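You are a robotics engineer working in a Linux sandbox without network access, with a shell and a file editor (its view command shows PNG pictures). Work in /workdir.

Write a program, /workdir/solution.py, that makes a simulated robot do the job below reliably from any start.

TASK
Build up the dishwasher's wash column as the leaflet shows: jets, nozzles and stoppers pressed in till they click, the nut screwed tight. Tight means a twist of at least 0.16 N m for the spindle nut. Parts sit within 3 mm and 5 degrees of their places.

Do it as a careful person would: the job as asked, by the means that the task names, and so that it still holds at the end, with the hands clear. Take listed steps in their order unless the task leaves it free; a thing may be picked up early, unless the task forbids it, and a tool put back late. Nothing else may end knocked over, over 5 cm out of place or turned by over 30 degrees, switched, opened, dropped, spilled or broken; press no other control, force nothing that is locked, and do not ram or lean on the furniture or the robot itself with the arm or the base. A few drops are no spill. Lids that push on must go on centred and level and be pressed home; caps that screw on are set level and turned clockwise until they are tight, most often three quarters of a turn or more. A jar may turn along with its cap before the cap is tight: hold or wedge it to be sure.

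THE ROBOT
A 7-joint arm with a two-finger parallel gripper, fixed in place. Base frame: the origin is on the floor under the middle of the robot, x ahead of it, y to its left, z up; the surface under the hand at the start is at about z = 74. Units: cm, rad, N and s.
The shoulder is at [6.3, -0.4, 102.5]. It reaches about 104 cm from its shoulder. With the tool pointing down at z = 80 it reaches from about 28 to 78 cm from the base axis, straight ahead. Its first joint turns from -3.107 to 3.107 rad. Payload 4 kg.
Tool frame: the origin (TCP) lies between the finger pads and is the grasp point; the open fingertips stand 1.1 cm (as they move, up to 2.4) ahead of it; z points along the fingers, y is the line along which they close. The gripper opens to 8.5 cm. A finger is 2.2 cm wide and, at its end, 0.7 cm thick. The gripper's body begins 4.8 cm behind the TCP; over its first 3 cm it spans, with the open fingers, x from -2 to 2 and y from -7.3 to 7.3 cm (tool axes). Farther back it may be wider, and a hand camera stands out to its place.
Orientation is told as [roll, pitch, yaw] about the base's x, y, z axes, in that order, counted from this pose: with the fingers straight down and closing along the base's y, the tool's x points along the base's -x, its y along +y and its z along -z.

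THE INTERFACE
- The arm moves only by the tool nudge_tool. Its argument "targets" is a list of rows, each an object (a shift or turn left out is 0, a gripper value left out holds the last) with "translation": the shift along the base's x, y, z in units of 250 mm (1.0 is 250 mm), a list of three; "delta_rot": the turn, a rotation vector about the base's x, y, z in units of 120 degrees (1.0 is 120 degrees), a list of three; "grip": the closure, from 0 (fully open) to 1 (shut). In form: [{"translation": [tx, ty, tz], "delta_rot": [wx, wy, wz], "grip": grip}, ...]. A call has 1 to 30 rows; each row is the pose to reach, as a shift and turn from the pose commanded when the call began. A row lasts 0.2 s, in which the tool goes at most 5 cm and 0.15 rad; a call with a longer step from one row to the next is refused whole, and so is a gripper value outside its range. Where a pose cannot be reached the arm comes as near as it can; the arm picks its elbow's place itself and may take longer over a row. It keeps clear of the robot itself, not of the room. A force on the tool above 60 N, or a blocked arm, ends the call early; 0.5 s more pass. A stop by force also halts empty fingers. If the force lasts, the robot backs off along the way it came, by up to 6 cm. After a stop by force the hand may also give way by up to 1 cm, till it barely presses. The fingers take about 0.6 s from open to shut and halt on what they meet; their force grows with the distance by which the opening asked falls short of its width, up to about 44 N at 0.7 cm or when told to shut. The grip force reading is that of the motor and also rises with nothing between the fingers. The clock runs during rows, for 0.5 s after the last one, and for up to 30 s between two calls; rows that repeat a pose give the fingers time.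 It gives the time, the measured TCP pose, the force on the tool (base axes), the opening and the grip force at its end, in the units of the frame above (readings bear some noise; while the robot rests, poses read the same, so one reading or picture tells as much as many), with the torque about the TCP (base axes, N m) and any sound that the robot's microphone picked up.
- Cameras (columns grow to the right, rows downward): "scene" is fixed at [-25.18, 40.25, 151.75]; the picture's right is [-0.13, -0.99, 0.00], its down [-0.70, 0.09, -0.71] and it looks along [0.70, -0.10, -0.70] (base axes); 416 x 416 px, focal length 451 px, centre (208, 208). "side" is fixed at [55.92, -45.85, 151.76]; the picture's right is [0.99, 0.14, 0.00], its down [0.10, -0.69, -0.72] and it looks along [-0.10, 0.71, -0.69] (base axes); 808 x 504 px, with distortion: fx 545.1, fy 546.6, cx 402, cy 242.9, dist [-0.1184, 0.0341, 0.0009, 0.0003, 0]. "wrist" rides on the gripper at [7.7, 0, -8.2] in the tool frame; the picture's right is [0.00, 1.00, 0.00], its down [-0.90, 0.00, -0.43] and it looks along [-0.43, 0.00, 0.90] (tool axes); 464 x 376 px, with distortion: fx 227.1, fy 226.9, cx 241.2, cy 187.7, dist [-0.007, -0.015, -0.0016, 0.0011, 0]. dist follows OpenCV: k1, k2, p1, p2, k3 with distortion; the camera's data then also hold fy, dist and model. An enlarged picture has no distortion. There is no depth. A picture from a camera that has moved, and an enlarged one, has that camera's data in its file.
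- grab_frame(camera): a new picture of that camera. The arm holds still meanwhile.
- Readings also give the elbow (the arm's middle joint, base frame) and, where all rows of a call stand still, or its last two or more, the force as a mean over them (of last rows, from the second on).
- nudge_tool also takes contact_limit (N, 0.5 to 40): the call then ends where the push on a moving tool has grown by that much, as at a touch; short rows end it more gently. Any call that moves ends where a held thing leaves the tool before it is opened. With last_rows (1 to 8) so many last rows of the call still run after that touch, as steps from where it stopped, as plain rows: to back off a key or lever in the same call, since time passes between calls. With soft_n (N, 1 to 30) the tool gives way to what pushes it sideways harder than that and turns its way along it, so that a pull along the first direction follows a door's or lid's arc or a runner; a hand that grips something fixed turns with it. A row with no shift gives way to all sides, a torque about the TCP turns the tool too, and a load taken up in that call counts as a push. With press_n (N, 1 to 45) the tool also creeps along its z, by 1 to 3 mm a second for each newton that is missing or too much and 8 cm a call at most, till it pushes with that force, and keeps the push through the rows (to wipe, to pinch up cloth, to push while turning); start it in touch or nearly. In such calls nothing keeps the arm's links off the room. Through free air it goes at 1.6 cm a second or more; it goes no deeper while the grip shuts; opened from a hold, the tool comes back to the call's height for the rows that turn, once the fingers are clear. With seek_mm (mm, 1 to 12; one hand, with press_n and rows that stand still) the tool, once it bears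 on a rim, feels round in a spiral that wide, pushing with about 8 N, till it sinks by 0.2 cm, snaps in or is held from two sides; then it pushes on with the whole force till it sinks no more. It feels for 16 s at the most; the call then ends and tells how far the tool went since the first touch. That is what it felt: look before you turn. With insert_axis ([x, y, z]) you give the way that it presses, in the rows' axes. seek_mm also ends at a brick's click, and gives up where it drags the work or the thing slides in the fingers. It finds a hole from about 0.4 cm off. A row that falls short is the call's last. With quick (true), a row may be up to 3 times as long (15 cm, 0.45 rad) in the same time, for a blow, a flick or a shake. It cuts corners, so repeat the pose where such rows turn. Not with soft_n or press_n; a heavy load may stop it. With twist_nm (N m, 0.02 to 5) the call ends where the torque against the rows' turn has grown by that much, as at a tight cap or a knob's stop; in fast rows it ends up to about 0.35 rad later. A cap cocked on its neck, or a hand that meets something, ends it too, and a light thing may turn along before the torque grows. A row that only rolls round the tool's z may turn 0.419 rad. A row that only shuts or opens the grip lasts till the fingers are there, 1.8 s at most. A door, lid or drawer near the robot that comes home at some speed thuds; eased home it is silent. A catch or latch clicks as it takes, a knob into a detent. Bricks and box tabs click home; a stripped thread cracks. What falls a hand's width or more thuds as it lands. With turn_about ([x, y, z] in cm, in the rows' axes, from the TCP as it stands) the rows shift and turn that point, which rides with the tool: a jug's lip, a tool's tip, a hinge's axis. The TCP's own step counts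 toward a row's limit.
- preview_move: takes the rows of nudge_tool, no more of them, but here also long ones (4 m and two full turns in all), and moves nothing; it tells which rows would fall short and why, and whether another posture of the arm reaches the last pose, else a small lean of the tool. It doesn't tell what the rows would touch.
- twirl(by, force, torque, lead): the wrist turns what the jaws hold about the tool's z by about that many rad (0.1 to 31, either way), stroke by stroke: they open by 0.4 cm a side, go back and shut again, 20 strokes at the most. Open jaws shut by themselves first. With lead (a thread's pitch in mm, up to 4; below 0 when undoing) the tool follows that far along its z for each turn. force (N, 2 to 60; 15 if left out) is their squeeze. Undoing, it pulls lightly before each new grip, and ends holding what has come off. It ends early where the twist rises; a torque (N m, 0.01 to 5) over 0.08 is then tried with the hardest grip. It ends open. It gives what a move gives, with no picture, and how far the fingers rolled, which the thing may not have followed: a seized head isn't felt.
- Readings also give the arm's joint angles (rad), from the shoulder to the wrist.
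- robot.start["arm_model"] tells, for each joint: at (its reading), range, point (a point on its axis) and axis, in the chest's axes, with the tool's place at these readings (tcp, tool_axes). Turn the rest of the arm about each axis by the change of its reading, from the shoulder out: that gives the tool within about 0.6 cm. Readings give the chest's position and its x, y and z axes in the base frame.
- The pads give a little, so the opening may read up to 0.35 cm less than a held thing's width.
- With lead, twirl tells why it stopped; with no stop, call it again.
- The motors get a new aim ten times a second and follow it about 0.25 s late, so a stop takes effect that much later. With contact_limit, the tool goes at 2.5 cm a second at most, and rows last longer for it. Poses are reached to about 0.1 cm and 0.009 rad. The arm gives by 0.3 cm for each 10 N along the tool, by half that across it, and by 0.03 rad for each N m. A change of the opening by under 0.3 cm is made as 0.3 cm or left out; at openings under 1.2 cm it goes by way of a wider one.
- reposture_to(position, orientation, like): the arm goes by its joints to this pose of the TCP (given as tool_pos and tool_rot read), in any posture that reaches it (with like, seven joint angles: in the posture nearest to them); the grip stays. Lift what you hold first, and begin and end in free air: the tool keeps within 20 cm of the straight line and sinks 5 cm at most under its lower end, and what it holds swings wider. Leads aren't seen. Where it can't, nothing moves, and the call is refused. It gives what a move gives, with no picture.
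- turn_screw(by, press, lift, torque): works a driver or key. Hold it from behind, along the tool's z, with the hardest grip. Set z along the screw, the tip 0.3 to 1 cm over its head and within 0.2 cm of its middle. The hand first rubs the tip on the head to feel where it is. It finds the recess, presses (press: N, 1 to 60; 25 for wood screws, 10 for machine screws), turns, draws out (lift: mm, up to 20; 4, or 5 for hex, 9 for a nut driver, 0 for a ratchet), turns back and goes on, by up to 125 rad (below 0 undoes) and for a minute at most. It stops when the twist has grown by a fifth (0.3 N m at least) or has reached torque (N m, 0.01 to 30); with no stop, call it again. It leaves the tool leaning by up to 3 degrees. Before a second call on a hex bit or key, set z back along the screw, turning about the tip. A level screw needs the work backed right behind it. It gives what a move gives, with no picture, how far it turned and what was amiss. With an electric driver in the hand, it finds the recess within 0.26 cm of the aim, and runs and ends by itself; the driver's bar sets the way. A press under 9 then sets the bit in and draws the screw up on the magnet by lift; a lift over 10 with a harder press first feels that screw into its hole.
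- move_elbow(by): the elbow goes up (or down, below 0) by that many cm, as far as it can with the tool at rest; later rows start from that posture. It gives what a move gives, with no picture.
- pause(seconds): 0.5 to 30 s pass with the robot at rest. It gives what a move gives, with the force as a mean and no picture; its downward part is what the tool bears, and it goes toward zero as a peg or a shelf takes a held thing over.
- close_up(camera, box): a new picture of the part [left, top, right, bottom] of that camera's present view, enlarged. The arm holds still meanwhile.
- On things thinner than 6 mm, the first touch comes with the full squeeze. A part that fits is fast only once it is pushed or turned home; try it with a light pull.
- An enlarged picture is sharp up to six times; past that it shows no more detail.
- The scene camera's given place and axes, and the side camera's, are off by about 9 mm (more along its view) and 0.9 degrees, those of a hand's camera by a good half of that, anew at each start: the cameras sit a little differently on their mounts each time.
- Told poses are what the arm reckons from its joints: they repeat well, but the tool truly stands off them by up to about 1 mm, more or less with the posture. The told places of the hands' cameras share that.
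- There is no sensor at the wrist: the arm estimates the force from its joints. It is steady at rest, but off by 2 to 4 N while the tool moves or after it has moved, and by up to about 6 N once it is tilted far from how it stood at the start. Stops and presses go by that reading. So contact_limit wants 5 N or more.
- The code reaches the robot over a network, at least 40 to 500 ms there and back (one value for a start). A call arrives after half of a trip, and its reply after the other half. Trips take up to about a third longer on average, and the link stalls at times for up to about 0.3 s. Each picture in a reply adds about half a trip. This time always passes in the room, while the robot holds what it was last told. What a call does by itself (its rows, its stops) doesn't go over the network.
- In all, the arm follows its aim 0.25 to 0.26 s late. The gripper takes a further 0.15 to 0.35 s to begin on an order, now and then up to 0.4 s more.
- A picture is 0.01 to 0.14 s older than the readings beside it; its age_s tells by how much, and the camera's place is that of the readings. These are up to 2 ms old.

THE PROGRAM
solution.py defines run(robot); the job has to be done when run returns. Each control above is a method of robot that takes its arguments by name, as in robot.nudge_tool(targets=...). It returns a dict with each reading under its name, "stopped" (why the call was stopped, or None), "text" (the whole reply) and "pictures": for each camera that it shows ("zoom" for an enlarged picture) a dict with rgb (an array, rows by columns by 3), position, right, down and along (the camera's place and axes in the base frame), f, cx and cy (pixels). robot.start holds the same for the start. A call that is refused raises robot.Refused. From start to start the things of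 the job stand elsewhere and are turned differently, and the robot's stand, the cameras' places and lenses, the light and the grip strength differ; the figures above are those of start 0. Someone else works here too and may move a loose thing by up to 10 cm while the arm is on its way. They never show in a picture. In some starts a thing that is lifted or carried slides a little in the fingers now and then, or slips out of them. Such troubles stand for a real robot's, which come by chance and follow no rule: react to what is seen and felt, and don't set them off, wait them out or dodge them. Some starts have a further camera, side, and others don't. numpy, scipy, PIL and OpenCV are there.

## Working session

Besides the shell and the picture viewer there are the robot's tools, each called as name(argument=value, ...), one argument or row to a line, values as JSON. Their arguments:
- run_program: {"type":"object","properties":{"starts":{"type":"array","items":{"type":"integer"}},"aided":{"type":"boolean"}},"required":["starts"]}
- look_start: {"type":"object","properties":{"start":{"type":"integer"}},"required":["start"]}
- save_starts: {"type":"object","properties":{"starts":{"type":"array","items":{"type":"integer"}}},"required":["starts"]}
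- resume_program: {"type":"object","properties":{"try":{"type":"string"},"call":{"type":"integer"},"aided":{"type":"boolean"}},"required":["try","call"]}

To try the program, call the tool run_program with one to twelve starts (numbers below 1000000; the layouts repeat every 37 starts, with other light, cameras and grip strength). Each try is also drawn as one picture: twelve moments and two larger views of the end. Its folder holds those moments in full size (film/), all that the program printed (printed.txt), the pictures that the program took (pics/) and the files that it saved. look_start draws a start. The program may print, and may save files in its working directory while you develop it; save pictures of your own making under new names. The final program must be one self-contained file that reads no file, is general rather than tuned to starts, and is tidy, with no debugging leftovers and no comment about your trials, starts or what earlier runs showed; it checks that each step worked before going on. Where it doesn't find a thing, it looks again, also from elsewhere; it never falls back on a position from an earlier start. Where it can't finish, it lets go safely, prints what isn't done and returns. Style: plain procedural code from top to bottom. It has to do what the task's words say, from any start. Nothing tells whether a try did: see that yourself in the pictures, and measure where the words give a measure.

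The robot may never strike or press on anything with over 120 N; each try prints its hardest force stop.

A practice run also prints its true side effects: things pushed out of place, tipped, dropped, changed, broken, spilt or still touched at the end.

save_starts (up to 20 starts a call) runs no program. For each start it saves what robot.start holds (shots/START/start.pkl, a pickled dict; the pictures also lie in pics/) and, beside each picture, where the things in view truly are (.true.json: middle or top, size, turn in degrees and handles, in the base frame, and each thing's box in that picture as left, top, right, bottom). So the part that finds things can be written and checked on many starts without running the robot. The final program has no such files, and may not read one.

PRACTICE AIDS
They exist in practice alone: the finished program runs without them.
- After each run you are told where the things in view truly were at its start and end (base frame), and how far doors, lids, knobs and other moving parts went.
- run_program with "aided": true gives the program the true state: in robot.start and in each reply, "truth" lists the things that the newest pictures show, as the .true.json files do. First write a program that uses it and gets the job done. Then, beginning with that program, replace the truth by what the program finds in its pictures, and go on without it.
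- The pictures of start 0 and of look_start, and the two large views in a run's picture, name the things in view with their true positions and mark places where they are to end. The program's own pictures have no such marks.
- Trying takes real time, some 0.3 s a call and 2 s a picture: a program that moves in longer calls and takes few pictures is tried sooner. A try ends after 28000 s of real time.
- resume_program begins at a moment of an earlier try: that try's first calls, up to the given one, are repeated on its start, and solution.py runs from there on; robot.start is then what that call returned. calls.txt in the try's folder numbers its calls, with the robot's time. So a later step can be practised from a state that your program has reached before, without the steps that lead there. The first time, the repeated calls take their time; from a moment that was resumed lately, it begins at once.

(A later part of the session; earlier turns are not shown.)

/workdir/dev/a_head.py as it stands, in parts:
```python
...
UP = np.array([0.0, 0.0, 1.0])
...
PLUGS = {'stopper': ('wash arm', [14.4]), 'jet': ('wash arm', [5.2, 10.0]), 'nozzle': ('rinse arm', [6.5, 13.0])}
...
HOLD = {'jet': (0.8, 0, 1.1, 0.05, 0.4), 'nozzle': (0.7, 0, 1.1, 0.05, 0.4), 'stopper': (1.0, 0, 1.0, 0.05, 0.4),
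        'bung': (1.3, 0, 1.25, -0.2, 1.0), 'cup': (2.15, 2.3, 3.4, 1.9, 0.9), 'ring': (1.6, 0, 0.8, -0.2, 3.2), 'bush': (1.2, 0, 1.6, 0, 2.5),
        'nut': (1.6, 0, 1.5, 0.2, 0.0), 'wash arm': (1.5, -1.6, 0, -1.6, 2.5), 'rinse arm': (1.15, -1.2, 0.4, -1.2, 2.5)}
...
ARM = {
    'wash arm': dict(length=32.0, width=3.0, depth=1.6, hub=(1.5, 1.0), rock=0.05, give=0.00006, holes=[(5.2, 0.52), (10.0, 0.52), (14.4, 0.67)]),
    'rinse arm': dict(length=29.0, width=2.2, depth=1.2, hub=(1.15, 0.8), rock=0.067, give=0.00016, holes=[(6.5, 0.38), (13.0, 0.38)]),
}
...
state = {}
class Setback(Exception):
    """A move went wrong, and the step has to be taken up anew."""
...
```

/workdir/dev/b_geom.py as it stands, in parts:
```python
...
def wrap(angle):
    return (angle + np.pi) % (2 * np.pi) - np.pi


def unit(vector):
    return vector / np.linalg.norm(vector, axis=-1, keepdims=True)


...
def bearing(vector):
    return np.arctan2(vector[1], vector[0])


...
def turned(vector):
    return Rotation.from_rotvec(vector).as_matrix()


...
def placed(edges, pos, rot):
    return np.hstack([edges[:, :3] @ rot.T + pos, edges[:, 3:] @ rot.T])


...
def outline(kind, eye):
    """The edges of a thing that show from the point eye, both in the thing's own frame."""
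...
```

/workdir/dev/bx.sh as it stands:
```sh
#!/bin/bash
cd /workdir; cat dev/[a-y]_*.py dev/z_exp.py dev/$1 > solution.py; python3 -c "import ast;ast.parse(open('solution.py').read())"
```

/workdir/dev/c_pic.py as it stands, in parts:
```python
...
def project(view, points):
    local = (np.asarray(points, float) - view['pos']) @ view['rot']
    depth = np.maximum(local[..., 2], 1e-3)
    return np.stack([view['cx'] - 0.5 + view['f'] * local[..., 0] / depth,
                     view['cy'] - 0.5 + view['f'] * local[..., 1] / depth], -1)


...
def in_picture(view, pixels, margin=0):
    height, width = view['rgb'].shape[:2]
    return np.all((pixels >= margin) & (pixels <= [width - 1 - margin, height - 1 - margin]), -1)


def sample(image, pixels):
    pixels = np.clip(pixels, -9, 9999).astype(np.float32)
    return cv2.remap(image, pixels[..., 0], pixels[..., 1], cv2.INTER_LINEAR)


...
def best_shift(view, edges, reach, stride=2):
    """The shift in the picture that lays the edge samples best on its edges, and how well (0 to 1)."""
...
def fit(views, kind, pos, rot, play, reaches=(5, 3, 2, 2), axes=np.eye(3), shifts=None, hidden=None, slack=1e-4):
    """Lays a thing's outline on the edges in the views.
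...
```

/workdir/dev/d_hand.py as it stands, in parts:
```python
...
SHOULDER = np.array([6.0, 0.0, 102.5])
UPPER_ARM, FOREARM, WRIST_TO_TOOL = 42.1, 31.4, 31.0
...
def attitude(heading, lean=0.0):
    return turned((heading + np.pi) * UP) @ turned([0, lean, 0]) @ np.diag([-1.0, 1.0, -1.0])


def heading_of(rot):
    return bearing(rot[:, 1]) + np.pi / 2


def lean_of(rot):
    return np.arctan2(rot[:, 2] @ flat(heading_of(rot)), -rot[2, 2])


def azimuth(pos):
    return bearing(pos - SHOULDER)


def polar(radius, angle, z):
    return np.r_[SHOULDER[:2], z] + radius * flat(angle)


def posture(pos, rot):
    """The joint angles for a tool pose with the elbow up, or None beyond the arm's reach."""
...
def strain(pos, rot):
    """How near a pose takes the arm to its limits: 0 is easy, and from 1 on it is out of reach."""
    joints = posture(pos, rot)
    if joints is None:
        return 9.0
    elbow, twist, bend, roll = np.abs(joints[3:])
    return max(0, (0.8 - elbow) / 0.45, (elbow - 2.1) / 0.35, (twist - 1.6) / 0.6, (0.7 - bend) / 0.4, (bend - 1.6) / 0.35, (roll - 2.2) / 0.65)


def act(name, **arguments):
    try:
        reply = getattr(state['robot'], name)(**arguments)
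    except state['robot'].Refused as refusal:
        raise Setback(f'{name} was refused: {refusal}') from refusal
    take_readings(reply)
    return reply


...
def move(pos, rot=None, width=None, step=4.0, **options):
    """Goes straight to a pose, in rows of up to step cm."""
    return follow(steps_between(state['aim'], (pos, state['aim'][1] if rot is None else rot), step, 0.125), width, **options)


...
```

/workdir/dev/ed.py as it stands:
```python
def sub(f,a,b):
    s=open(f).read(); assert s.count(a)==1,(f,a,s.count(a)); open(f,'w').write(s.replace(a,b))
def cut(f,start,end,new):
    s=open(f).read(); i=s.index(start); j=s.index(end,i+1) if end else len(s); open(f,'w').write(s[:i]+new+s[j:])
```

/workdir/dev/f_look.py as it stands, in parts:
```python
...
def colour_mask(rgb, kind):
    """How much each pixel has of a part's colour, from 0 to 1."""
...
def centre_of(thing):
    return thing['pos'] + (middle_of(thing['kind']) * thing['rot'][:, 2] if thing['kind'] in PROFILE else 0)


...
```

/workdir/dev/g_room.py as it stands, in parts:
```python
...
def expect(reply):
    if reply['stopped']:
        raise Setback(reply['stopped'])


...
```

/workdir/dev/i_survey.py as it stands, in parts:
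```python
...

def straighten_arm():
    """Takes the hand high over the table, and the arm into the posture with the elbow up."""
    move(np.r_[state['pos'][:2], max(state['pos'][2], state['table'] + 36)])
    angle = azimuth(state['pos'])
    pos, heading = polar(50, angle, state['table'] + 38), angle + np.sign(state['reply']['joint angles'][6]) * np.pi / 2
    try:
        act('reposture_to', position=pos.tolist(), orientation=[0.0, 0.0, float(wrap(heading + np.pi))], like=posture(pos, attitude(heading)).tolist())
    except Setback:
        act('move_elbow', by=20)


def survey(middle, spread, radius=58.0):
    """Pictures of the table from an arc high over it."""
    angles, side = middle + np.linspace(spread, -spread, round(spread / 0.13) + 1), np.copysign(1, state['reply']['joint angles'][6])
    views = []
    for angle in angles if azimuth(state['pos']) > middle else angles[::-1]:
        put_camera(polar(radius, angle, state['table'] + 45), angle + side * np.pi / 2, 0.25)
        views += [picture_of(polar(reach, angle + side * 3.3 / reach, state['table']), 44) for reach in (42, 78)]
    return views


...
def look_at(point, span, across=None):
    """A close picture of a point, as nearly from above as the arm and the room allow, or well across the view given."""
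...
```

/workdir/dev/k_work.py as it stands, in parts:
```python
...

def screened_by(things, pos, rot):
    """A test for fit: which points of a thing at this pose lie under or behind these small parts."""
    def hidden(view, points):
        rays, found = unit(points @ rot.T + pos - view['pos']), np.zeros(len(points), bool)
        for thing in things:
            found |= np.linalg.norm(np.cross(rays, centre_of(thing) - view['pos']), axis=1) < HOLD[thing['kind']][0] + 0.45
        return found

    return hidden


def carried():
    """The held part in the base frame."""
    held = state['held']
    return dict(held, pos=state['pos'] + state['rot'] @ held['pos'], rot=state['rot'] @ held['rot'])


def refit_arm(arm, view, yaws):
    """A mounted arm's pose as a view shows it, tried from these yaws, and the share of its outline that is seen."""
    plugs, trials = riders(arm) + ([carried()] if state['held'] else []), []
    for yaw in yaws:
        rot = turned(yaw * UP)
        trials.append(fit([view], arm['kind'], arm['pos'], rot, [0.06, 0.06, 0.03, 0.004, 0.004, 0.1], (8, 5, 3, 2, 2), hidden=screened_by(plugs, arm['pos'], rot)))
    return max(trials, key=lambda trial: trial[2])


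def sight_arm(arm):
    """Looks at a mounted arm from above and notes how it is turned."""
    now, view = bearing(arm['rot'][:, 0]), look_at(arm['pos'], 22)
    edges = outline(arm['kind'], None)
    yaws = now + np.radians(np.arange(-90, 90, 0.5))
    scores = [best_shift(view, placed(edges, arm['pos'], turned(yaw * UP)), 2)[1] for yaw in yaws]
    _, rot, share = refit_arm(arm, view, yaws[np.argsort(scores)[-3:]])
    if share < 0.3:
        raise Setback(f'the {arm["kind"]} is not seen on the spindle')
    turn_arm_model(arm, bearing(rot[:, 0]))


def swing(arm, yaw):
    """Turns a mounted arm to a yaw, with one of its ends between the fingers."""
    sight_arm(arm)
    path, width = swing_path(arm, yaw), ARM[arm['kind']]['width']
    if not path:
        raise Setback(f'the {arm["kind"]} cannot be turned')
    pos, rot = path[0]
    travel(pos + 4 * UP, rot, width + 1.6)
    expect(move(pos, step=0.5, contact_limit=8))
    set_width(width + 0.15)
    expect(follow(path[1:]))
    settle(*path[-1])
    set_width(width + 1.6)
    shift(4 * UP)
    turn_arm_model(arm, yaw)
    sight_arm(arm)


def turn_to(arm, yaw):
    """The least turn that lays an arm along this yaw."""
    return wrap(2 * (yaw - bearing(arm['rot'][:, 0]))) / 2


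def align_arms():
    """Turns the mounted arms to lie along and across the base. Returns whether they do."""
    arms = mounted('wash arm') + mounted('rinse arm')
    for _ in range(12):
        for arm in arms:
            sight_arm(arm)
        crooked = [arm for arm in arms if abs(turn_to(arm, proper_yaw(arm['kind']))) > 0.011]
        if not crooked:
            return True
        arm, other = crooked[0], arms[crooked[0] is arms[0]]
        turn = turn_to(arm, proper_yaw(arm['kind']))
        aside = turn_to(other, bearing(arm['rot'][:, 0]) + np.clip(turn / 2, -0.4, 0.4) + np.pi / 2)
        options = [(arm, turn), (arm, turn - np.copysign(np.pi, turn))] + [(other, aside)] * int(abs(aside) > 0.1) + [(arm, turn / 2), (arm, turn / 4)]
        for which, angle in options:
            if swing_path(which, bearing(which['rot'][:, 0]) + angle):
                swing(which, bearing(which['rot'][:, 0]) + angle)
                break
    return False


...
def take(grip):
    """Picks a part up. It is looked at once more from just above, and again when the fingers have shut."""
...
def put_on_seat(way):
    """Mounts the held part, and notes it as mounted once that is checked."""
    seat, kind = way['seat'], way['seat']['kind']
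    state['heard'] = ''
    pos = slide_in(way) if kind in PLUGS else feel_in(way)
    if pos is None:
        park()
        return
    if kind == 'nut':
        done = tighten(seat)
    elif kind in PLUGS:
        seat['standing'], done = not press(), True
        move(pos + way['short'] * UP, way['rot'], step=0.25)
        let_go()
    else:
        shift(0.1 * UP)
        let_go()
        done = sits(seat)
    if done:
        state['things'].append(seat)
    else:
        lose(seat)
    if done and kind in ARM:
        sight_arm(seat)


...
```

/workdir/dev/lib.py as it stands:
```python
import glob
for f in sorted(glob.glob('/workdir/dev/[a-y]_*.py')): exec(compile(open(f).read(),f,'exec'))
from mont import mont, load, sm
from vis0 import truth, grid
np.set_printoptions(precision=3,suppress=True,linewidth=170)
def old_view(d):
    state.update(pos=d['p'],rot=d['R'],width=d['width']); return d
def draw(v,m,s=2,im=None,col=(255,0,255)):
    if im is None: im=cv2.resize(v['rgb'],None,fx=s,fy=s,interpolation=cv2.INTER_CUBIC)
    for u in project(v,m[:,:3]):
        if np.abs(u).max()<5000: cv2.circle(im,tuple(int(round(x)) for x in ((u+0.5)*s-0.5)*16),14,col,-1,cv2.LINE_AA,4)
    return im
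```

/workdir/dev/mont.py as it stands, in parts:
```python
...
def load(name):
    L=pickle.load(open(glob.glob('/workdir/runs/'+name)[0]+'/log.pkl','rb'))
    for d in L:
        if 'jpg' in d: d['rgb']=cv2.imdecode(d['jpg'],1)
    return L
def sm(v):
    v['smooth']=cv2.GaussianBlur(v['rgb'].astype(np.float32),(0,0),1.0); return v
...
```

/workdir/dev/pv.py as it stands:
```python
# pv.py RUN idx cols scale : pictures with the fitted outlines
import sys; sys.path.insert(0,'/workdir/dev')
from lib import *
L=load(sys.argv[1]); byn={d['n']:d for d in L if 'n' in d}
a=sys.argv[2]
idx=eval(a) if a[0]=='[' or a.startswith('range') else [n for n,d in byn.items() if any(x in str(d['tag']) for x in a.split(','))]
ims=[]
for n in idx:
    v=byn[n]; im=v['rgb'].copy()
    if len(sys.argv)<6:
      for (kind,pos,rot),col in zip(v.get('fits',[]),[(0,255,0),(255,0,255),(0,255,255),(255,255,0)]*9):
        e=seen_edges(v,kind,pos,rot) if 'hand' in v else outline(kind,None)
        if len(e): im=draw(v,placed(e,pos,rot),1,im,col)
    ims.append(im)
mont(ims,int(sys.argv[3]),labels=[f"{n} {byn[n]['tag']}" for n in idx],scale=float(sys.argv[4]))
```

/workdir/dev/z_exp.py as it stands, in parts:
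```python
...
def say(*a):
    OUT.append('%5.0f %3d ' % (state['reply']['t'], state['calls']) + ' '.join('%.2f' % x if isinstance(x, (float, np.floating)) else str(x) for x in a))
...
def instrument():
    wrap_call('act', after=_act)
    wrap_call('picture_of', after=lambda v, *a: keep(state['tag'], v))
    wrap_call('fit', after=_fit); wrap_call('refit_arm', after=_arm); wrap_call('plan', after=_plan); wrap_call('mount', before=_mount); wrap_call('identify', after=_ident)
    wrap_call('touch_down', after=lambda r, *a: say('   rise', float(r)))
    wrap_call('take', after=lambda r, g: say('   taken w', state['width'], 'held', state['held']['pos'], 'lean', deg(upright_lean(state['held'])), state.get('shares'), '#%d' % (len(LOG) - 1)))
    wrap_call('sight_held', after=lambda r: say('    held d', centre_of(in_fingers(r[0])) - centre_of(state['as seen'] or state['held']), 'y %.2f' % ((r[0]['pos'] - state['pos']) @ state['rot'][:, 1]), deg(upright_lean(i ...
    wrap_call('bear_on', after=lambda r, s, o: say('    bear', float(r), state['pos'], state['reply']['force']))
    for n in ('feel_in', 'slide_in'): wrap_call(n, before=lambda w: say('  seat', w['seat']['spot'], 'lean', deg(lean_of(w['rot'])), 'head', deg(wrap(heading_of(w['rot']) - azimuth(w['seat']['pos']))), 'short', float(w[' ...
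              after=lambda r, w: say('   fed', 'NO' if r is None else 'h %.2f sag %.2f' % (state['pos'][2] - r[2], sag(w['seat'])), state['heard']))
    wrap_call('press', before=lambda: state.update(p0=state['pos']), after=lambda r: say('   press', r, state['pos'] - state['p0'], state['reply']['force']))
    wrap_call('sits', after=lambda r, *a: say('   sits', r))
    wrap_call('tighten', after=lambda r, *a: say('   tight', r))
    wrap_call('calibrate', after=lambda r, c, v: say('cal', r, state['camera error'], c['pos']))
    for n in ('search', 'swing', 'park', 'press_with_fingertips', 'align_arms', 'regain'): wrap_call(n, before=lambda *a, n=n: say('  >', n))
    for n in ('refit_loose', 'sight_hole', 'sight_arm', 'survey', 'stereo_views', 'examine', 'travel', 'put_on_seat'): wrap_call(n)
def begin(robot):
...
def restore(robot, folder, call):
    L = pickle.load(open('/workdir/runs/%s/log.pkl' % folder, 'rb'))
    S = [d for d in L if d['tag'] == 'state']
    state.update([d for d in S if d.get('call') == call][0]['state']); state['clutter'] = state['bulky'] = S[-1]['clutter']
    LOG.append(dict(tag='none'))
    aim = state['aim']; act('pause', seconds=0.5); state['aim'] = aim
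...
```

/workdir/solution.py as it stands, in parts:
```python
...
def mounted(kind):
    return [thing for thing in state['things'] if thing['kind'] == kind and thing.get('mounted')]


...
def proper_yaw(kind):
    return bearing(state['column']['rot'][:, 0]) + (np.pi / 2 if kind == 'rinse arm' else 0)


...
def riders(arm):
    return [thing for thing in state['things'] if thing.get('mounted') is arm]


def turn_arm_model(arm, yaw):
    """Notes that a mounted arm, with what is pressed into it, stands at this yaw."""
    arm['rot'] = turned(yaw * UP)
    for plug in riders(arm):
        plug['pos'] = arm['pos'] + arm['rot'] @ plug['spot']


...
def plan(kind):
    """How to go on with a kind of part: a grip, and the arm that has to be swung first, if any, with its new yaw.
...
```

```bash
cd /workdir/dev; python3 pv.py 027_start7 "[224,225]" 2 1.3; cp ../m.png ../m1.png; python3 pv.py 027_start5 "[209,210,214,217]" 2 1.3; sed -n 1,38p c_pic.py; cat f_look.py
```

```text
# ---------------------------------------------------------------- pictures

def told_pose(picture):
    left, _, right = np.linalg.svd(np.stack([picture['right'], picture['down'], picture['along']], 1))
    return np.array(picture['position'], float), left @ right


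def corrected(view, error):
    """The view with its camera's told place put right by the error of its mount."""
    pos, rot = view['told']
    return dict(view, pos=pos + rot @ error[:3], rot=rot @ turned(error[3:]))


def project(view, points):
    local = (np.asarray(points, float) - view['pos']) @ view['rot']
    depth = np.maximum(local[..., 2], 1e-3)
    return np.stack([view['cx'] - 0.5 + view['f'] * local[..., 0] / depth,
                     view['cy'] - 0.5 + view['f'] * local[..., 1] / depth], -1)


def sight_lines(view, pixels):
    x, y = np.moveaxis((np.asarray(pixels, float) + 0.5 - [view['cx'], view['cy']]) / view['f'], -1, 0)
    return unit(np.stack([x, y, np.ones_like(x)], -1) @ view['rot'].T)


def on_level(view, pixels, z):
    rays = sight_lines(view, pixels)
    return view['pos'] + rays * ((z - view['pos'][2]) / rays[..., 2])[..., None]


def in_picture(view, pixels, margin=0):
    height, width = view['rgb'].shape[:2]
    return np.all((pixels >= margin) & (pixels <= [width - 1 - margin, height - 1 - margin]), -1)


def sample(image, pixels):


# ---------------------------------------------------------------- telling how a part lies

def colour_mask(rgb, kind):
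    """How much each pixel has of a part's colour, from 0 to 1."""
    r, g, b = np.moveaxis(rgb.astype(np.float32), -1, 0)
    share = {'jet': lambda: (b - np.maximum(r, 0.75 * g + 0.25 * r)) / (b + 20) - 0.22,
             'stopper': lambda: (r - g - 1.5 * np.abs(g - b)) / (r + 20) - 0.27,
             'bung': lambda: (g - np.maximum(r, 1.15 * b)) / (g + 20) - 0.14,
             'nozzle': lambda: (np.minimum(r, 1.15 * g) - b - np.maximum(r - 1.5 * g, 0)) / (r + 20) - 0.36}['nozzle' if kind == 'bush' else kind]()
    return np.clip(share * 8 + 0.5, 0, 1)


def middle_of(kind):
    return (PROFILE[kind][0][1] + max(z for _, z in PROFILE[kind])) / 2


def centre_of(thing):
    return thing['pos'] + (middle_of(thing['kind']) * thing['rot'][:, 2] if thing['kind'] in PROFILE else 0)


def silhouette_shift(view, kind, pos, rot, reach, stride=4):
    """The shift in the picture that lays a coloured part's silhouette best on its colour, and how well (0 to 1)."""
    if ('colour', kind) not in view:
        mask = cv2.resize(colour_mask(view['smooth'], kind), None, fx=1 / stride, fy=1 / stride, interpolation=cv2.INTER_AREA)
        view['colour', kind] = cv2.copyMakeBorder(mask, *[200] * 4, cv2.BORDER_CONSTANT)
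    rims = [(project(view, circle(0, 0, z, r, 16)[:, :3] @ rot.T + pos) + 0.5) / stride - 0.5 for r, z in PROFILE[kind]]
    low, high = np.floor(np.min(rims, (0, 1))).astype(int) - 6, np.ceil(np.max(rims, (0, 1))).astype(int) + 7
    shape = np.zeros((high - low)[::-1], np.uint8)
    for pair in zip(rims, rims[1:]):
        cv2.fillConvexPoly(shape, cv2.convexHull(np.int32((np.vstack(pair) - low) * 16)), 1, shift=4)
    border, count = cv2.dilate(shape, np.ones((11, 11), np.uint8)) - shape, min(int(reach / stride), 80)
    patch = view['colour', kind][max(low[1] + 200 - count, 0):high[1] + 200 + count, max(low[0] + 200 - count, 0):high[0] + 200 + count]
    if patch.shape != (shape.shape[0] + 2 * count, shape.shape[1] + 2 * count):
        return np.zeros(2), 0.0
    inner, outer = (cv2.matchTemplate(patch, part.astype(np.float32), cv2.TM_CCORR) for part in (shape, border))
    overlap = inner / (shape.sum() + np.maximum(outer, 0))
    y, x = np.unravel_index(overlap.argmax(), overlap.shape)
    return stride * np.array([x - count, y - count]), overlap.max()


def match(view, kind, pos, rot, reach):
    """The shift in the picture, of up to reach cm, at which a thing is best seen, and how well."""
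    reach = reach * view['f'] / np.linalg.norm(pos - view['pos'])
    if kind in COLOURED:
        return silhouette_shift(view, kind, pos, rot, reach)
    edges = seen_edges(view, kind, pos, rot)
    return best_shift(view, placed(edges, pos, rot), reach) if len(edges) > 8 else (np.zeros(2), 0.0)


def identify(views, kind, centre, reach):
    """Tries the ways that a turned part may rest near the centre. Returns the thing and its outline's share.

    The closed end of a cup or a stopper shows only edges that the other end has too, so it needs the better share.
    """
    ways = [UP] + ([] if kind in TWO_SIDED else [-UP]) + [flat(a) for a in np.arange(0, np.pi * (1 if kind in TWO_SIDED else 2), np.pi / 12)]
    slanted = [unit(flat(a) + side * UP) for a in np.arange(0, 2 * np.pi, np.pi / 9) for side in (-2.5, -1, -0.4, 0.4, 1, 2.5)]
    fits = []
    for axes in (ways, slanted):
        trials = []
        for axis in axes:
            pos, rot = centre - middle_of(kind) * axis, frame_along(axis)
            shifts, scores = zip(*[match(view, kind, pos, rot, reach) for view in views])
            trials.append((np.mean(scores), shifts, pos, rot))
        third = sorted(trial[0] for trial in trials)[-3]
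        fits += [fit(views, kind, pos, rot, [reach] * 3 + [0.2] * 3, (7, 5, 3, 2, 2), shifts=shifts, slack=0.03)
                 for score, shifts, pos, rot in trials if score >= third or abs(rot[2, 2]) > 0.99]
        pos, rot, share = max(fits, key=lambda trial: trial[2] + {'cup': 0.1, 'stopper': -0.115}.get(kind, 0) * trial[1][2, 2])
        if share > 0.75:
            break
    return dict(kind=kind, pos=pos, rot=rot), share
```

View /workdir/m1.png

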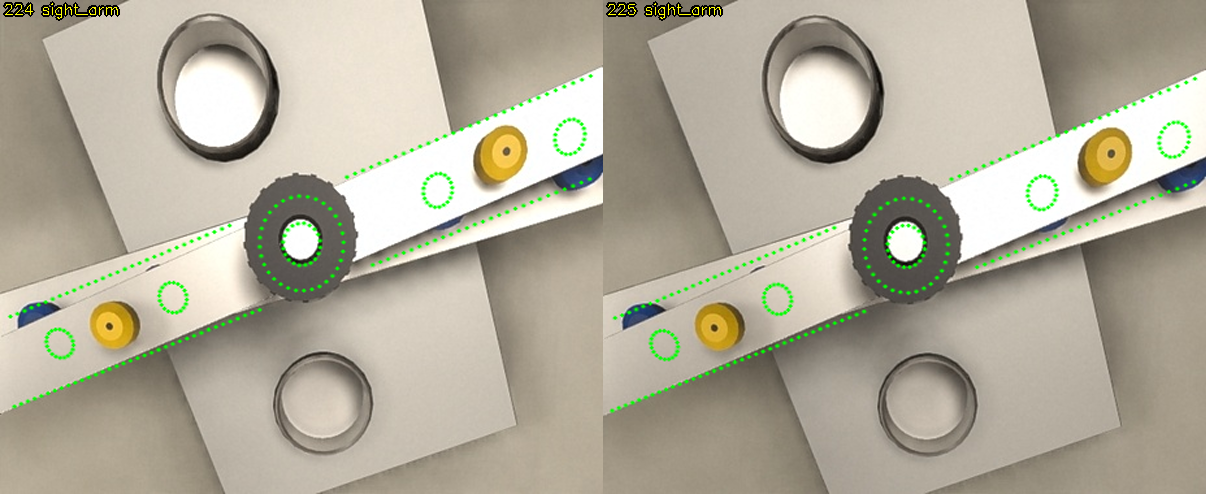

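View /workdir/m.png

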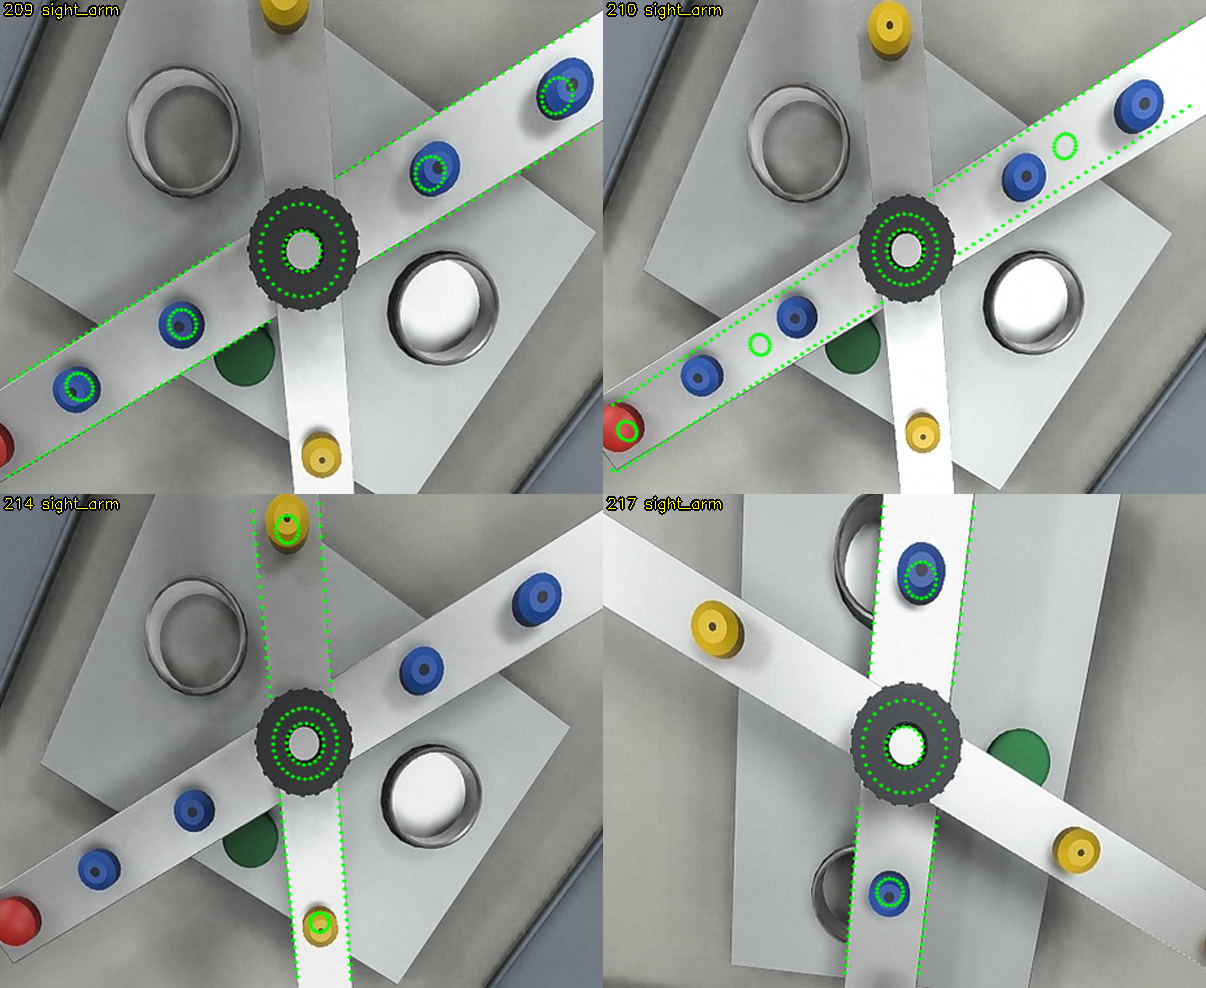

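```bash
cd /workdir/dev; cat ed.py mont.py; cat h_find.py | head -60; cat e_cal.py
```

```text
def sub(f,a,b):
    s=open(f).read(); assert s.count(a)==1,(f,a,s.count(a)); open(f,'w').write(s.replace(a,b))
def cut(f,start,end,new):
    s=open(f).read(); i=s.index(start); j=s.index(end,i+1) if end else len(s); open(f,'w').write(s[:i]+new+s[j:])
import sys,pickle,cv2,numpy as np,glob
def mont(ims,cols,out='/workdir/m.png',labels=None,scale=1):
    ims=[cv2.resize(i,None,fx=scale,fy=scale,interpolation=cv2.INTER_AREA if scale<1 else cv2.INTER_CUBIC) if scale!=1 else i for i in ims]
    h=max(i.shape[0] for i in ims); w=max(i.shape[1] for i in ims)
    rows=(len(ims)+cols-1)//cols
    M=np.zeros((h*rows,w*cols,3),np.uint8)
    for k,i in enumerate(ims):
        if i.ndim==2: i=np.dstack([i]*3)
        i=np.ascontiguousarray(i).copy()
        if labels: cv2.putText(i,str(labels[k]),(3,14),0,0.5,(0,0,0),3); cv2.putText(i,str(labels[k]),(3,14),0,0.5,(255,255,0),1)
        M[k//cols*h:k//cols*h+i.shape[0],k%cols*w:k%cols*w+i.shape[1]]=i
    cv2.imwrite(out,M[:,:,::-1])
def load(name):
    L=pickle.load(open(glob.glob('/workdir/runs/'+name)[0]+'/log.pkl','rb'))
    for d in L:
        if 'jpg' in d: d['rgb']=cv2.imdecode(d['jpg'],1)
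    return L
def sm(v):
    v['smooth']=cv2.GaussianBlur(v['rgb'].astype(np.float32),(0,0),1.0); return v
if __name__=='__main__':
    L=load(sys.argv[1])
    a=sys.argv[2]
    idx=eval(a) if a[0] in '[r' and a[:4] in ('rang',) or a[0]=='[' else [i for i,d in enumerate(L) if any(x in d['tag'] for x in a.split(','))]
    cols=int(sys.argv[3]) if len(sys.argv)>3 else 4
    sc=float(sys.argv[4]) if len(sys.argv)>4 else 1
    mont([L[i]['rgb'] for i in idx],cols,sys.argv[5] if len(sys.argv)>5 else '/workdir/m.png',[f"{i} {L[i]['tag']}" for i in idx],sc)


# ---------------------------------------------------------------- finding things from above

def free_of_fingers(view):
    """A mask of the part of a picture that the hand leaves free."""
    mask = np.zeros(view['rgb'].shape[:2], np.uint8)
    mask[2:-2, 2:-2] = 1
    pos, rot = view['hand']
    for box in hand_boxes(view['width'])[:FINGER_BOXES] + [[-0.3], [0.3]]:
        corners = np.stack(np.meshgrid(*box.T), -1).reshape(-1, 3)
        cv2.fillConvexPoly(mask, cv2.convexHull(np.int32(np.clip(project(view, corners @ rot.T + pos), -9999, 9999))), 0)
    return mask


def laid_flat(view, image, grid, level):
    """An image of the view laid on the grid at this height."""
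    lens = np.array([[view['f'], 0, view['cx'] - 0.5], [0, view['f'], view['cy'] - 0.5], [0, 0, 1]])
    plane = np.c_[np.eye(3, 2) * grid['cell'], np.r_[grid['corner'], level] - view['pos']]
    return cv2.warpPerspective(image, lens @ view['rot'].T @ plane, grid['size'], flags=cv2.INTER_LINEAR | cv2.WARP_INVERSE_MAP)


def fused(views, grid, level, picture, finish=lambda image: image):
    """The mean over the views of what picture makes of each, laid on the grid."""
    total, count = 0.0, 0.0
    for view in views:
        seen = cv2.erode(laid_flat(view, free_of_fingers(view), grid, level), np.ones((5, 5), np.uint8)).astype(np.float32)
        if seen.any():
            total = total + np.atleast_3d(finish(laid_flat(view, picture(view), grid, level))) * seen[..., None]
            count = count + seen
    return np.zeros(grid['size'] + (2,), np.float32) + total / np.atleast_3d(count + 0.2).astype(np.float32)


def edge_directions(image):
    """Where an image has edges, as the cosine and sine of twice their direction."""
    dx, dy = (cv2.Sobel(image, cv2.CV_32F, *order) / 8 for order in ((1, 0), (0, 1)))
    xx, yy, xy = (cv2.transform(product, np.ones((1, 3))) for product in (dx * dx, dy * dy, dx * dy))
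    return np.dstack([(xx - yy) / (xx + yy + 25), 2 * xy / (xx + yy + 25)])


def peaks(score, grid, level, least, spacing):
    """The places of a map's highest values, best first, each with its cell."""
    size = 2 * int(spacing / grid['cell']) + 1
    rows, columns = np.nonzero((score >= cv2.dilate(score, np.ones((size, size), np.uint8))) & (score > least))
    return [(np.r_[grid['corner'] + grid['cell'] * np.array([x, y]), level], (y, x))
            for _, y, x in sorted(zip(-score[rows, columns], rows, columns))]


def spot(views, grid, edges, level, yaws=(0.0,), least=0.25, spacing=1.5):
    """Where a flat outline shows at this height. Returns (score, place, yaw) for each find, best first."""
    def soft(view):
        return cv2.GaussianBlur(view['smooth'], (0, 0), 0.4 * grid['cell'] * view['f'] / (view['pos'][2] - level))

    directions = cv2.split(fused(views, grid, level, soft, edge_directions))
    best, best_yaw = np.full(grid['size'], -1, np.float32), np.zeros(grid['size'])
    half = int(np.hypot(*edges[:, :2].T).max() / grid['cell']) + 2
    for yaw in yaws:
        x, y, _, along_x, along_y, _ = placed(edges, 0, turned(yaw * UP)).T
        kernels = np.zeros((2, 2 * half + 1, 2 * half + 1), np.float32)
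        for kernel, values in zip(kernels, (along_y ** 2 - along_x ** 2, -2 * along_x * along_y)):


# ---------------------------------------------------------------- calibration

def pad_edges(view, side):
    """The outline of one open pad's flank, which the hand's camera sees."""
    edges = np.vstack([segment((1.1, side * 4.4, 0.66), (1.1, side * 4.85, 0.66), 0.02)]
                      + [segment((1.1, side * y, 0.5), (1.1, side * y, -1.3), 0.1) for y in (4.435, 4.935)])
    return placed(edges, *view['hand'])


def solve_camera(pad_views, column_views, pos, yaw):
    """The hand camera's mounting error and the column's pose, from pictures of the pads and of the column.

    Returns them in one vector, and the share of the edges that they fit.
    """
    guess = np.r_[state['camera error'], pos, yaw]

    def outlines(x):
        column = placed(outline('column', None), x[6:9], turned(x[9] * UP))
        return ([(view, pad_edges(view, side), 2.0) for view, side in pad_views]
                + [(view, column, 1.0) for view in column_views])

    def misses(x, marks):
        return np.concatenate([((project(corrected(view, x[:6]), edges[:, :3]) - found) * normals).sum(1) * weight * trust
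                               for (view, edges, trust), (found, normals, weight) in zip(outlines(x), marks)]
                              + [x[:3], x[3:6] * 60] + [[(x[8] - pos[2]) * 10]] * 100)

    for index, reach in enumerate((4, 4, 3, 2, 2)):
        marks = []
        for view, edges, trust in outlines(guess):
            view = corrected(view, guess[:6])
            marks.append(snap(view, edges, reach, best_shift(view, edges, view['f'] / (8 if trust > 1 else 15))[0] if index == 0 else 0))
        result = least_squares(misses, guess, args=(marks,), loss='soft_l1' if index == 0 else 'cauchy', x_scale='jac')
        guess = result.x
    return guess, np.mean(np.abs(result.fun[result.fun != 0]) < 1.2)
```

```bash
cd /workdir/dev; mkdir -p ../bak; cp [a-y]_*.py ../bak/; cat > t35.py <<'E'
from lib import *
import pickle,sys
def old_strain(pos, rot):
    joints = posture(pos, rot)
    if joints is None:
        return 9.0
    elbow, twist, bend, roll = np.abs(joints[3:])
    return max(0, (0.8 - elbow) / 0.45, (elbow - 2.1) / 0.35, (twist - 1.6) / 0.6, (0.7 - bend) / 0.4, (bend - 1.6) / 0.35, (roll - 2.2) / 0.65)
new_strain=strain
import lib
for f in sys.argv[1:]:
    L=pickle.load(open('/workdir/runs/%s/log.pkl'%f,'rb'))
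    S=[d for d in L if d['tag']=='state']
    for d in S[:-1]:
        if d['kind'] not in PLUGS: continue
        out=[]
        for st in (old_strain,new_strain):
            lib.strain=st
            state.update(pickle.loads(pickle.dumps(d['state']))); state['clutter']=state['bulky']=S[-1]['clutter']
            g,arm,yaw=plan(d['kind'])
            out.append('none' if not g else '%s lean %.0f/%.0f head %.0f cost %.2f %.2f %s'%('seat' if g['for_seat'] else 'PARK',np.degrees(lean_of(g['rot'])),np.degrees(lean_of(g['way']['rot'])),np.degrees(wrap(heading_of(g['way']['rot'])-azimuth(g['way']['pos']))),g['cost'],g['way']['cost'],'SWING' if arm else ''))
        if out[0]!=out[1]: print(f,d['call'],d['kind'],' | '.join(out),flush=True)
E
python3 - <<'E'
from ed import *
sub('d_hand.py','''    """How near a pose takes the arm to its limits: 0 is easy, and from 1 on it is out of reach."""
    joints = posture(pos, rot)
    if joints is None:
        return 9.0
    elbow, twist, bend, roll = np.abs(joints[3:])
    return max(0, (0.8 - elbow) / 0.45, (elbow - 2.1) / 0.35, (twist - 1.6) / 0.6, (0.7 - bend) / 0.4, (bend - 1.6) / 0.35, (roll - 2.2) / 0.65)
''','''    """How near a pose takes the arm to its limits: 0 is easy, and from 1 on it is out of reach.

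    The wrist must stay bent wherever the arm puts its elbow, or else it may flip over.
    """
    joints = posture(pos, rot)
    if joints is None:
        return 9.0
    elbow, twist, bend, roll = np.abs(joints[3:])
    least = (np.arccos(unit(pos - WRIST_TO_TOOL * rot[:, 2] - SHOULDER) @ rot[:, 2])
             - np.arctan2(UPPER_ARM * np.sin(elbow), FOREARM + UPPER_ARM * np.cos(elbow)))
    return max(0, (0.8 - elbow) / 0.45, (elbow - 2.1) / 0.35, (twist - 1.6) / 0.6, (0.7 - least) / 0.4, (bend - 1.6) / 0.35, (roll - 2.2) / 0.65)
''')
E
(python3 t35.py 027_start8 027_start13 027_start4 > o1.txt 2>&1 &  python3 t35.py 027_start11 027_start14 027_start5 > o2.txt 2>&1; wait); cat o1.txt o2.txt
```

```text
Traceback (most recent call last):
  File "/workdir/dev/t35.py", line 21, in <module>
    out.append('none' if not g else '%s lean %.0f/%.0f head %.0f cost %.2f %.2f %s'%('seat' if g['for_seat'] else 'PARK',np.degrees(lean_of(g['rot'])),np.degrees(lean_of(g['way']['rot'])),np.degrees(wrap(heading_of(g['way']['rot'])-azimuth(g['way']['pos']))),g['cost'],g['way']['cost'],'SWING' if arm else ''))
                                                                                                                                                                                                                                                ~~~~~~~~^^^^^^^
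KeyError: 'pos'
Traceback (most recent call last):
  File "/workdir/dev/t35.py", line 21, in <module>
    out.append('none' if not g else '%s lean %.0f/%.0f head %.0f cost %.2f %.2f %s'%('seat' if g['for_seat'] else 'PARK',np.degrees(lean_of(g['rot'])),np.degrees(lean_of(g['way']['rot'])),np.degrees(wrap(heading_of(g['way']['rot'])-azimuth(g['way']['pos']))),g['cost'],g['way']['cost'],'SWING' if arm else ''))
                                                                                                                                                                                                                                                ~~~~~~~~^^^^^^^
KeyError: 'pos'
```

```bash
cd /workdir/dev; sed -i "s/azimuth(g\['way'\]\['pos'\])/azimuth(g['way'].get('seat',g['way'])['pos'])/" t35.py; (python3 t35.py 027_start8 027_start13 027_start4 > o1.txt 2>&1 &  python3 t35.py 027_start11 027_start14 027_start5 > o2.txt 2>&1; wait); cat o1.txt o2.txt
```

```text
027_start8 348 stopper seat lean -5/85 head -33 cost 0.92 0.63  | seat lean -5/85 head -93 cost 0.92 0.71 
027_start13 331 jet seat lean -5/85 head 36 cost 0.87 0.74 SWING | seat lean -5/85 head 62 cost 0.87 0.85 SWING
027_start13 381 jet seat lean -10/80 head 62 cost 1.18 0.83  | seat lean -10/80 head 62 cost 1.19 0.83 
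027_start13 594 jet PARK lean -5/30 head -57 cost 1.28 0.76  | PARK lean -5/30 head -86 cost 1.28 1.03 
027_start4 404 jet seat lean -5/85 head -34 cost 1.10 1.11  | seat lean -5/85 head -80 cost 1.10 0.31 SWING
027_start14 738 nozzle PARK lean 0/0 head 29 cost 1.85 0.27  | PARK lean 0/0 head -29 cost 1.85 0.27 
027_start5 620 nozzle PARK lean -10/-10 head -143 cost 0.60 0.33  | PARK lean -10/-10 head -143 cost 0.60 0.34 
027_start5 784 nozzle PARK lean 20/15 head 86 cost 1.32 0.30  | PARK lean 20/15 head 86 cost 1.32 0.31 
```

```bash
cd /workdir/dev; python3 - <<'E'
from ed import *
sub('d_hand.py','''def act(name, **arguments):''','''def tool_pose(joints):
    """The tool's pose at these joint angles, by the robot's own model of its arm."""
    model, start = state['robot'].start['arm_model'], state['robot'].start
    pos, rot = np.array(model['tcp']), np.transpose(model['tool_axes'])
    for angle, at, point, axis in list(zip(joints, model['at'], model['point'], model['axis']))[::-1]:
        turn = turned((angle - at) * np.array(axis))
        pos, rot = point + turn @ (pos - point), turn @ rot
    return start['chest position'] + pos @ np.array(start['chest axes']), np.transpose(start['chest axes']) @ rot


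def act(name, **arguments):''')
cut('i_survey.py','def straighten_arm():','def survey(','''def straighten_arm():
    """Takes the hand high over the table, and the arm into the posture with the elbow up; if need be in steps, with the arm raised."""
    def go_to(joints):
        pos, rot = tool_pose(joints)
        angles = Rotation.from_matrix(rot @ np.diag([-1.0, 1.0, -1.0])).as_euler('xyz')
        expect(act('reposture_to', position=pos.tolist(), orientation=angles.tolist(), like=joints.tolist()))

    move(np.r_[state['pos'][:2], max(state['pos'][2], state['table'] + 36)])
    angle, now = azimuth(state['pos']), np.array(state['reply']['joint angles'])
    goal = posture(polar(50, angle, state['table'] + 38), attitude(angle + np.copysign(np.pi / 2, now[6])))
    try:
        go_to(goal)
    except Setback:
        keys = [np.array(state['reply']['joint angles']), *(np.r_[key[0], 0.1, key[2], 1.1, key[4:]] for key in (now, goal)), goal]
        for first, last in zip(keys, keys[1:]):
            for joints in np.linspace(first, last, int(np.abs(last - first).max() / 0.4) + 2)[1:]:
                go_to(joints)


''')
cut('k_work.py','def screened_by(','def carried(','''def screened_by(things, pos, rot):
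    """A test for fit: which points of a thing at this pose lie under or behind these parts."""
    def hidden(view, points):
        rays, found = unit(points @ rot.T + pos - view['pos']), np.zeros(len(points), bool)
        for thing in things:
            if thing['kind'] in ARM:
                arm = ARM[thing['kind']]
                for z in thing['pos'][2] - [0, arm['depth']]:
                    local = (view['pos'] + rays * (z - view['pos'][2]) / rays[:, 2:] - thing['pos']) @ thing['rot']
                    found |= (np.abs(local[:, :2]) < [arm['length'] / 2 + 0.1, arm['width'] / 2 + 0.1]).all(1)
            else:
                found |= np.linalg.norm(np.cross(rays, centre_of(thing) - view['pos']), axis=1) < HOLD[thing['kind']][0] + 0.45
        return found

    return hidden


''')
cut('k_work.py','def refit_arm(','def swing(','''def plugs_seen(arm, view, yaw):
    """How much of their colours a view shows where an arm's plugs would be at this yaw, from 0 to 1."""
    spots = [(plug['kind'], project(view, arm['pos'] + turned(yaw * UP) @ plug['spot'] + 0.8 * UP)) for plug in riders(arm)]
    shares = [colour_mask(sample(view['smooth'], pixel[None, None]), kind).item() for kind, pixel in spots if in_picture(view, pixel)]
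    return sum(shares) / max(len(shares), 2)


def refit_arm(arm, view, yaws):
    """A mounted arm's pose as a view shows it, tried from these yaws, and the share of its outline that is seen."""
    covers = [thing for thing in state['things'] if thing.get('mounted') and thing['pos'][2] > arm['pos'][2] - 0.1 and thing is not arm]
    now, trials = bearing(arm['rot'][:, 0]), []
    for yaw in yaws:
        turn_arm_model(arm, yaw)
        hidden = screened_by(covers + ([carried()] if state['held'] else []), arm['pos'], arm['rot'])
        trials.append(fit([view], arm['kind'], arm['pos'], arm['rot'], [0.06, 0.06, 0.03, 0.004, 0.004, 0.1], (8, 5, 3, 2, 2), hidden=hidden))
    turn_arm_model(arm, now)
    return max(trials, key=lambda trial: trial[2] + 0.5 * plugs_seen(arm, view, bearing(trial[1][:, 0])))


def sight_arms():
    """Looks at the mounted arms from above and notes how they are turned."""
    arms = mounted('rinse arm') + mounted('wash arm')
    view = look_at(arms[0]['pos'], 24)
    for arm in arms:
        edges, turns = outline(arm['kind'], None), np.radians(np.arange(-180, 180))
        yaws = bearing(arm['rot'][:, 0]) + turns
        scores = np.tile([best_shift(view, placed(edges, arm['pos'], turned(yaw * UP)), 2)[1] for yaw in yaws[:180]], 2)
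        scores += [0.3 * plugs_seen(arm, view, yaw) - 0.003 * abs(turn) for yaw, turn in zip(yaws, turns)]
        tops = [index for index in np.argsort(-scores) if scores[index] == scores.take(range(index - 2, index + 3), mode='wrap').max()]
        _, rot, share = refit_arm(arm, view, yaws[tops[:6]])
        if share < 0.3 and arm is arms[0]:
            raise Setback(f'the {arm["kind"]} is not seen on the spindle')
        turn_arm_model(arm, bearing((rot if share > 0.3 else arms[0]['rot'])[:, 0]))


''')
s=open('k_work.py').read()
s=s.replace('''        for arm in arms:
            sight_arm(arm)
''','''        sight_arms()
''').replace('sight_arm(arm)','sight_arms()').replace('sight_arm(seat)','sight_arms()')
open('k_work.py','w').write(s)
sub('z_exp.py',"'sight_arm'","'sight_arms'")
E
grep -n "sight_arm" *.py | grep -v "^t\|^p"; python3 -c "
import pickle,glob
f=glob.glob('/workdir/shots/*/start.pkl')[0]
d=pickle.load(open(f,'rb')); print({k:(type(v),v if k not in ('pictures','text','arm_model') else '') for k,v in d.items()})"
```

```text
k_work.py:47:def sight_arms():
k_work.py:65:    sight_arms()
k_work.py:78:    sight_arms()
k_work.py:90:        sight_arms()
k_work.py:265:        sight_arms()
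k_work.py:359:    sight_arms()
k_work.py:412:        sight_arms()
z_exp.py:90:    for n in ('refit_loose', 'sight_hole', 'sight_arms', 'survey', 'stereo_views', 'examine', 'travel', 'put_on_seat'): wrap_call(n)
{'stopped': (<class 'NoneType'>, None), 'text': (<class 'str'>, ''), 't': (<class 'float'>, 0.0), 'tool_pos': (<class 'list'>, [44.01, -13.25, 109.16]), 'tool_rot': (<class 'list'>, [0.002, 0.0, 0.002]), 'force': (<class 'list'>, [0.0, 0.0, 0.0]), 'ft_torque': (<class 'list'>, [0.0, 0.0, 0.0]), 'width': (<class 'float'>, 8.53), 'grip_force': (<class 'float'>, 0.0), 'joint angles': (<class 'list'>, [-0.016, 0.22, 0.419, 1.477, -0.091, 1.466, -2.705]), 'elbow': (<class 'list'>, [15.4, -0.71, 143.5]), 'chest position': (<class 'list'>, [-0.0, -0.01, 102.48]), 'chest axes': (<class 'list'>, [[1.0, 0.0004, 0.0], [-0.0004, 1.0, 0.0], [0.0, 0.0, 1.0]]), 'pictures': (<class 'dict'>, ''), 'arm_model': (<class 'dict'>, '')}
```

```bash
cd /workdir/dev; python3 - <<'E'
from ed import *
sub('k_work.py','''    view = look_at(arms[0]['pos'], 24)
''','''    view = look_at(arms[0]['pos'], 24)
    if not view:
        raise Setback('the arms cannot be looked at')
''')
E
cat > t36.py <<'E'
from lib import *
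import pickle,sys,lib,time
class R: start=pickle.load(open(glob.glob('/workdir/shots/*/start.pkl')[0],'rb'))
state['robot']=R
p,r=tool_pose([2.627, 0.656, 1.744, 1.963, -2.955, -0.775, 1.979]); print(p,np.degrees(lean_of(r)))
g=posture(polar(50,0.5,112),attitude(2.0)); p,r=tool_pose(g); print(p,polar(50,0.5,112),heading_of(r),lean_of(r))
rng=np.random.default_rng(0)
for f in sys.argv[1:]:
    L=load(f)
    for i,d in enumerate(L):
        if d['tag']!='sight_arm' or 'fits' not in d: continue
        nxt=[e for e in L[i:] if e['tag']=='state'][0]
        state.update(pickle.loads(pickle.dumps(nxt['state']))); state['held']=d['held']; old_view(d)
        kind,pos,rot=d['fits'][0]
        for a in mounted('wash arm')+mounted('rinse arm'): turn_arm_model(a,bearing(a['rot'][:,0])+rng.uniform(-1,1))
        lib.look_at=lambda *a: sm(d)
        t=time.time()
        try: sight_arms()
        except Setback as e: print(f,d['n'],e); continue
        e=np.degrees(turn_to(mounted(kind)[0],bearing(rot[:,0])))
        if abs(e)>0.15: print(f,d['n'],kind,'diff %.2f'%e,'t %.1f'%(time.time()-t),[round(np.degrees(turn_to(a,proper_yaw(a['kind']))),1) for a in mounted('wash arm')+mounted('rinse arm')],flush=True)
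E
(python3 t36.py 027_start7 027_start13 027_start4 027_start3 027_start0 027_start8 > o1.txt 2>&1 &  python3 t36.py 027_start11 027_start14 027_start5 027_start9 027_start12 027_start6 > o2.txt 2>&1; wait); cat o1.txt o2.txt
```

```text
[ 32.155  32.806 110.043] 53.12281853765416
[ 49.828  24.105 112.014] [ 49.879  23.971 112.   ] 2.00040639274849 8.185791903561504e-05
027_start7 224 wash arm diff 4.37 t 0.9 [np.float64(-86.3), np.float64(-2.2)]
027_start7 225 wash arm diff 4.62 t 0.9 [np.float64(-86.0), np.float64(-2.2)]
027_start7 226 wash arm diff 4.39 t 0.9 [np.float64(-86.3), np.float64(-2.2)]
[ 32.155  32.806 110.043] 53.12281853765416
[ 49.828  24.105 112.014] [ 49.879  23.971 112.   ] 2.00040639274849 8.185791903561504e-05
027_start5 210 rinse arm diff -64.94 t 0.9 [np.float64(-60.1), np.float64(-36.7)]
027_start5 212 rinse arm diff -67.88 t 1.0 [np.float64(-60.2), np.float64(-36.7)]
027_start5 224 wash arm diff -0.29 t 0.9 [np.float64(0.1), np.float64(1.6)]
027_start5 225 wash arm diff -0.30 t 1.0 [np.float64(0.1), np.float64(1.6)]
027_start12 209 wash arm diff 0.25 t 0.9 [np.float64(-58.8), np.float64(-35.7)]
027_start12 211 wash arm diff 0.30 t 0.9 [np.float64(-58.8), np.float64(-35.7)]
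027_start6 213 rinse arm diff 0.96 t 0.9 [np.float64(-89.1), np.float64(1.0)]
027_start6 223 wash arm diff -0.45 t 0.9 [np.float64(-0.9), np.float64(21.6)]
027_start6 224 wash arm diff -0.43 t 0.9 [np.float64(-0.9), np.float64(21.6)]
```

```bash
cd /workdir/dev; ls ../shots; cat p17.py; tail -3 ../runs/027_start8/calls.txt; cat > p18.py <<'E'
def experiment(robot):
    d = pickle.load(open('/workdir/shots/8/start.pkl', 'rb'))
    say(list(robot.start))
    robot.start.setdefault('arm_model', d['arm_model'])
    restore(robot, '027_start8', 348)
    straighten_arm()
    say(state['reply']['joint angles'], state['pos'])
E
./bx.sh p18.py
```

```text
0
1
10
11
12
13
14
15
16
17
18
19
2
3
4
5
6
7
8
9
def experiment(robot):
    restore(state['robot'], '024_start0', 885)
    mount('nut')
    say('aligned', align_arms())
498 668.6 s move_elbow
499 668.7 s grab_frame
500 668.8 s close_up
```

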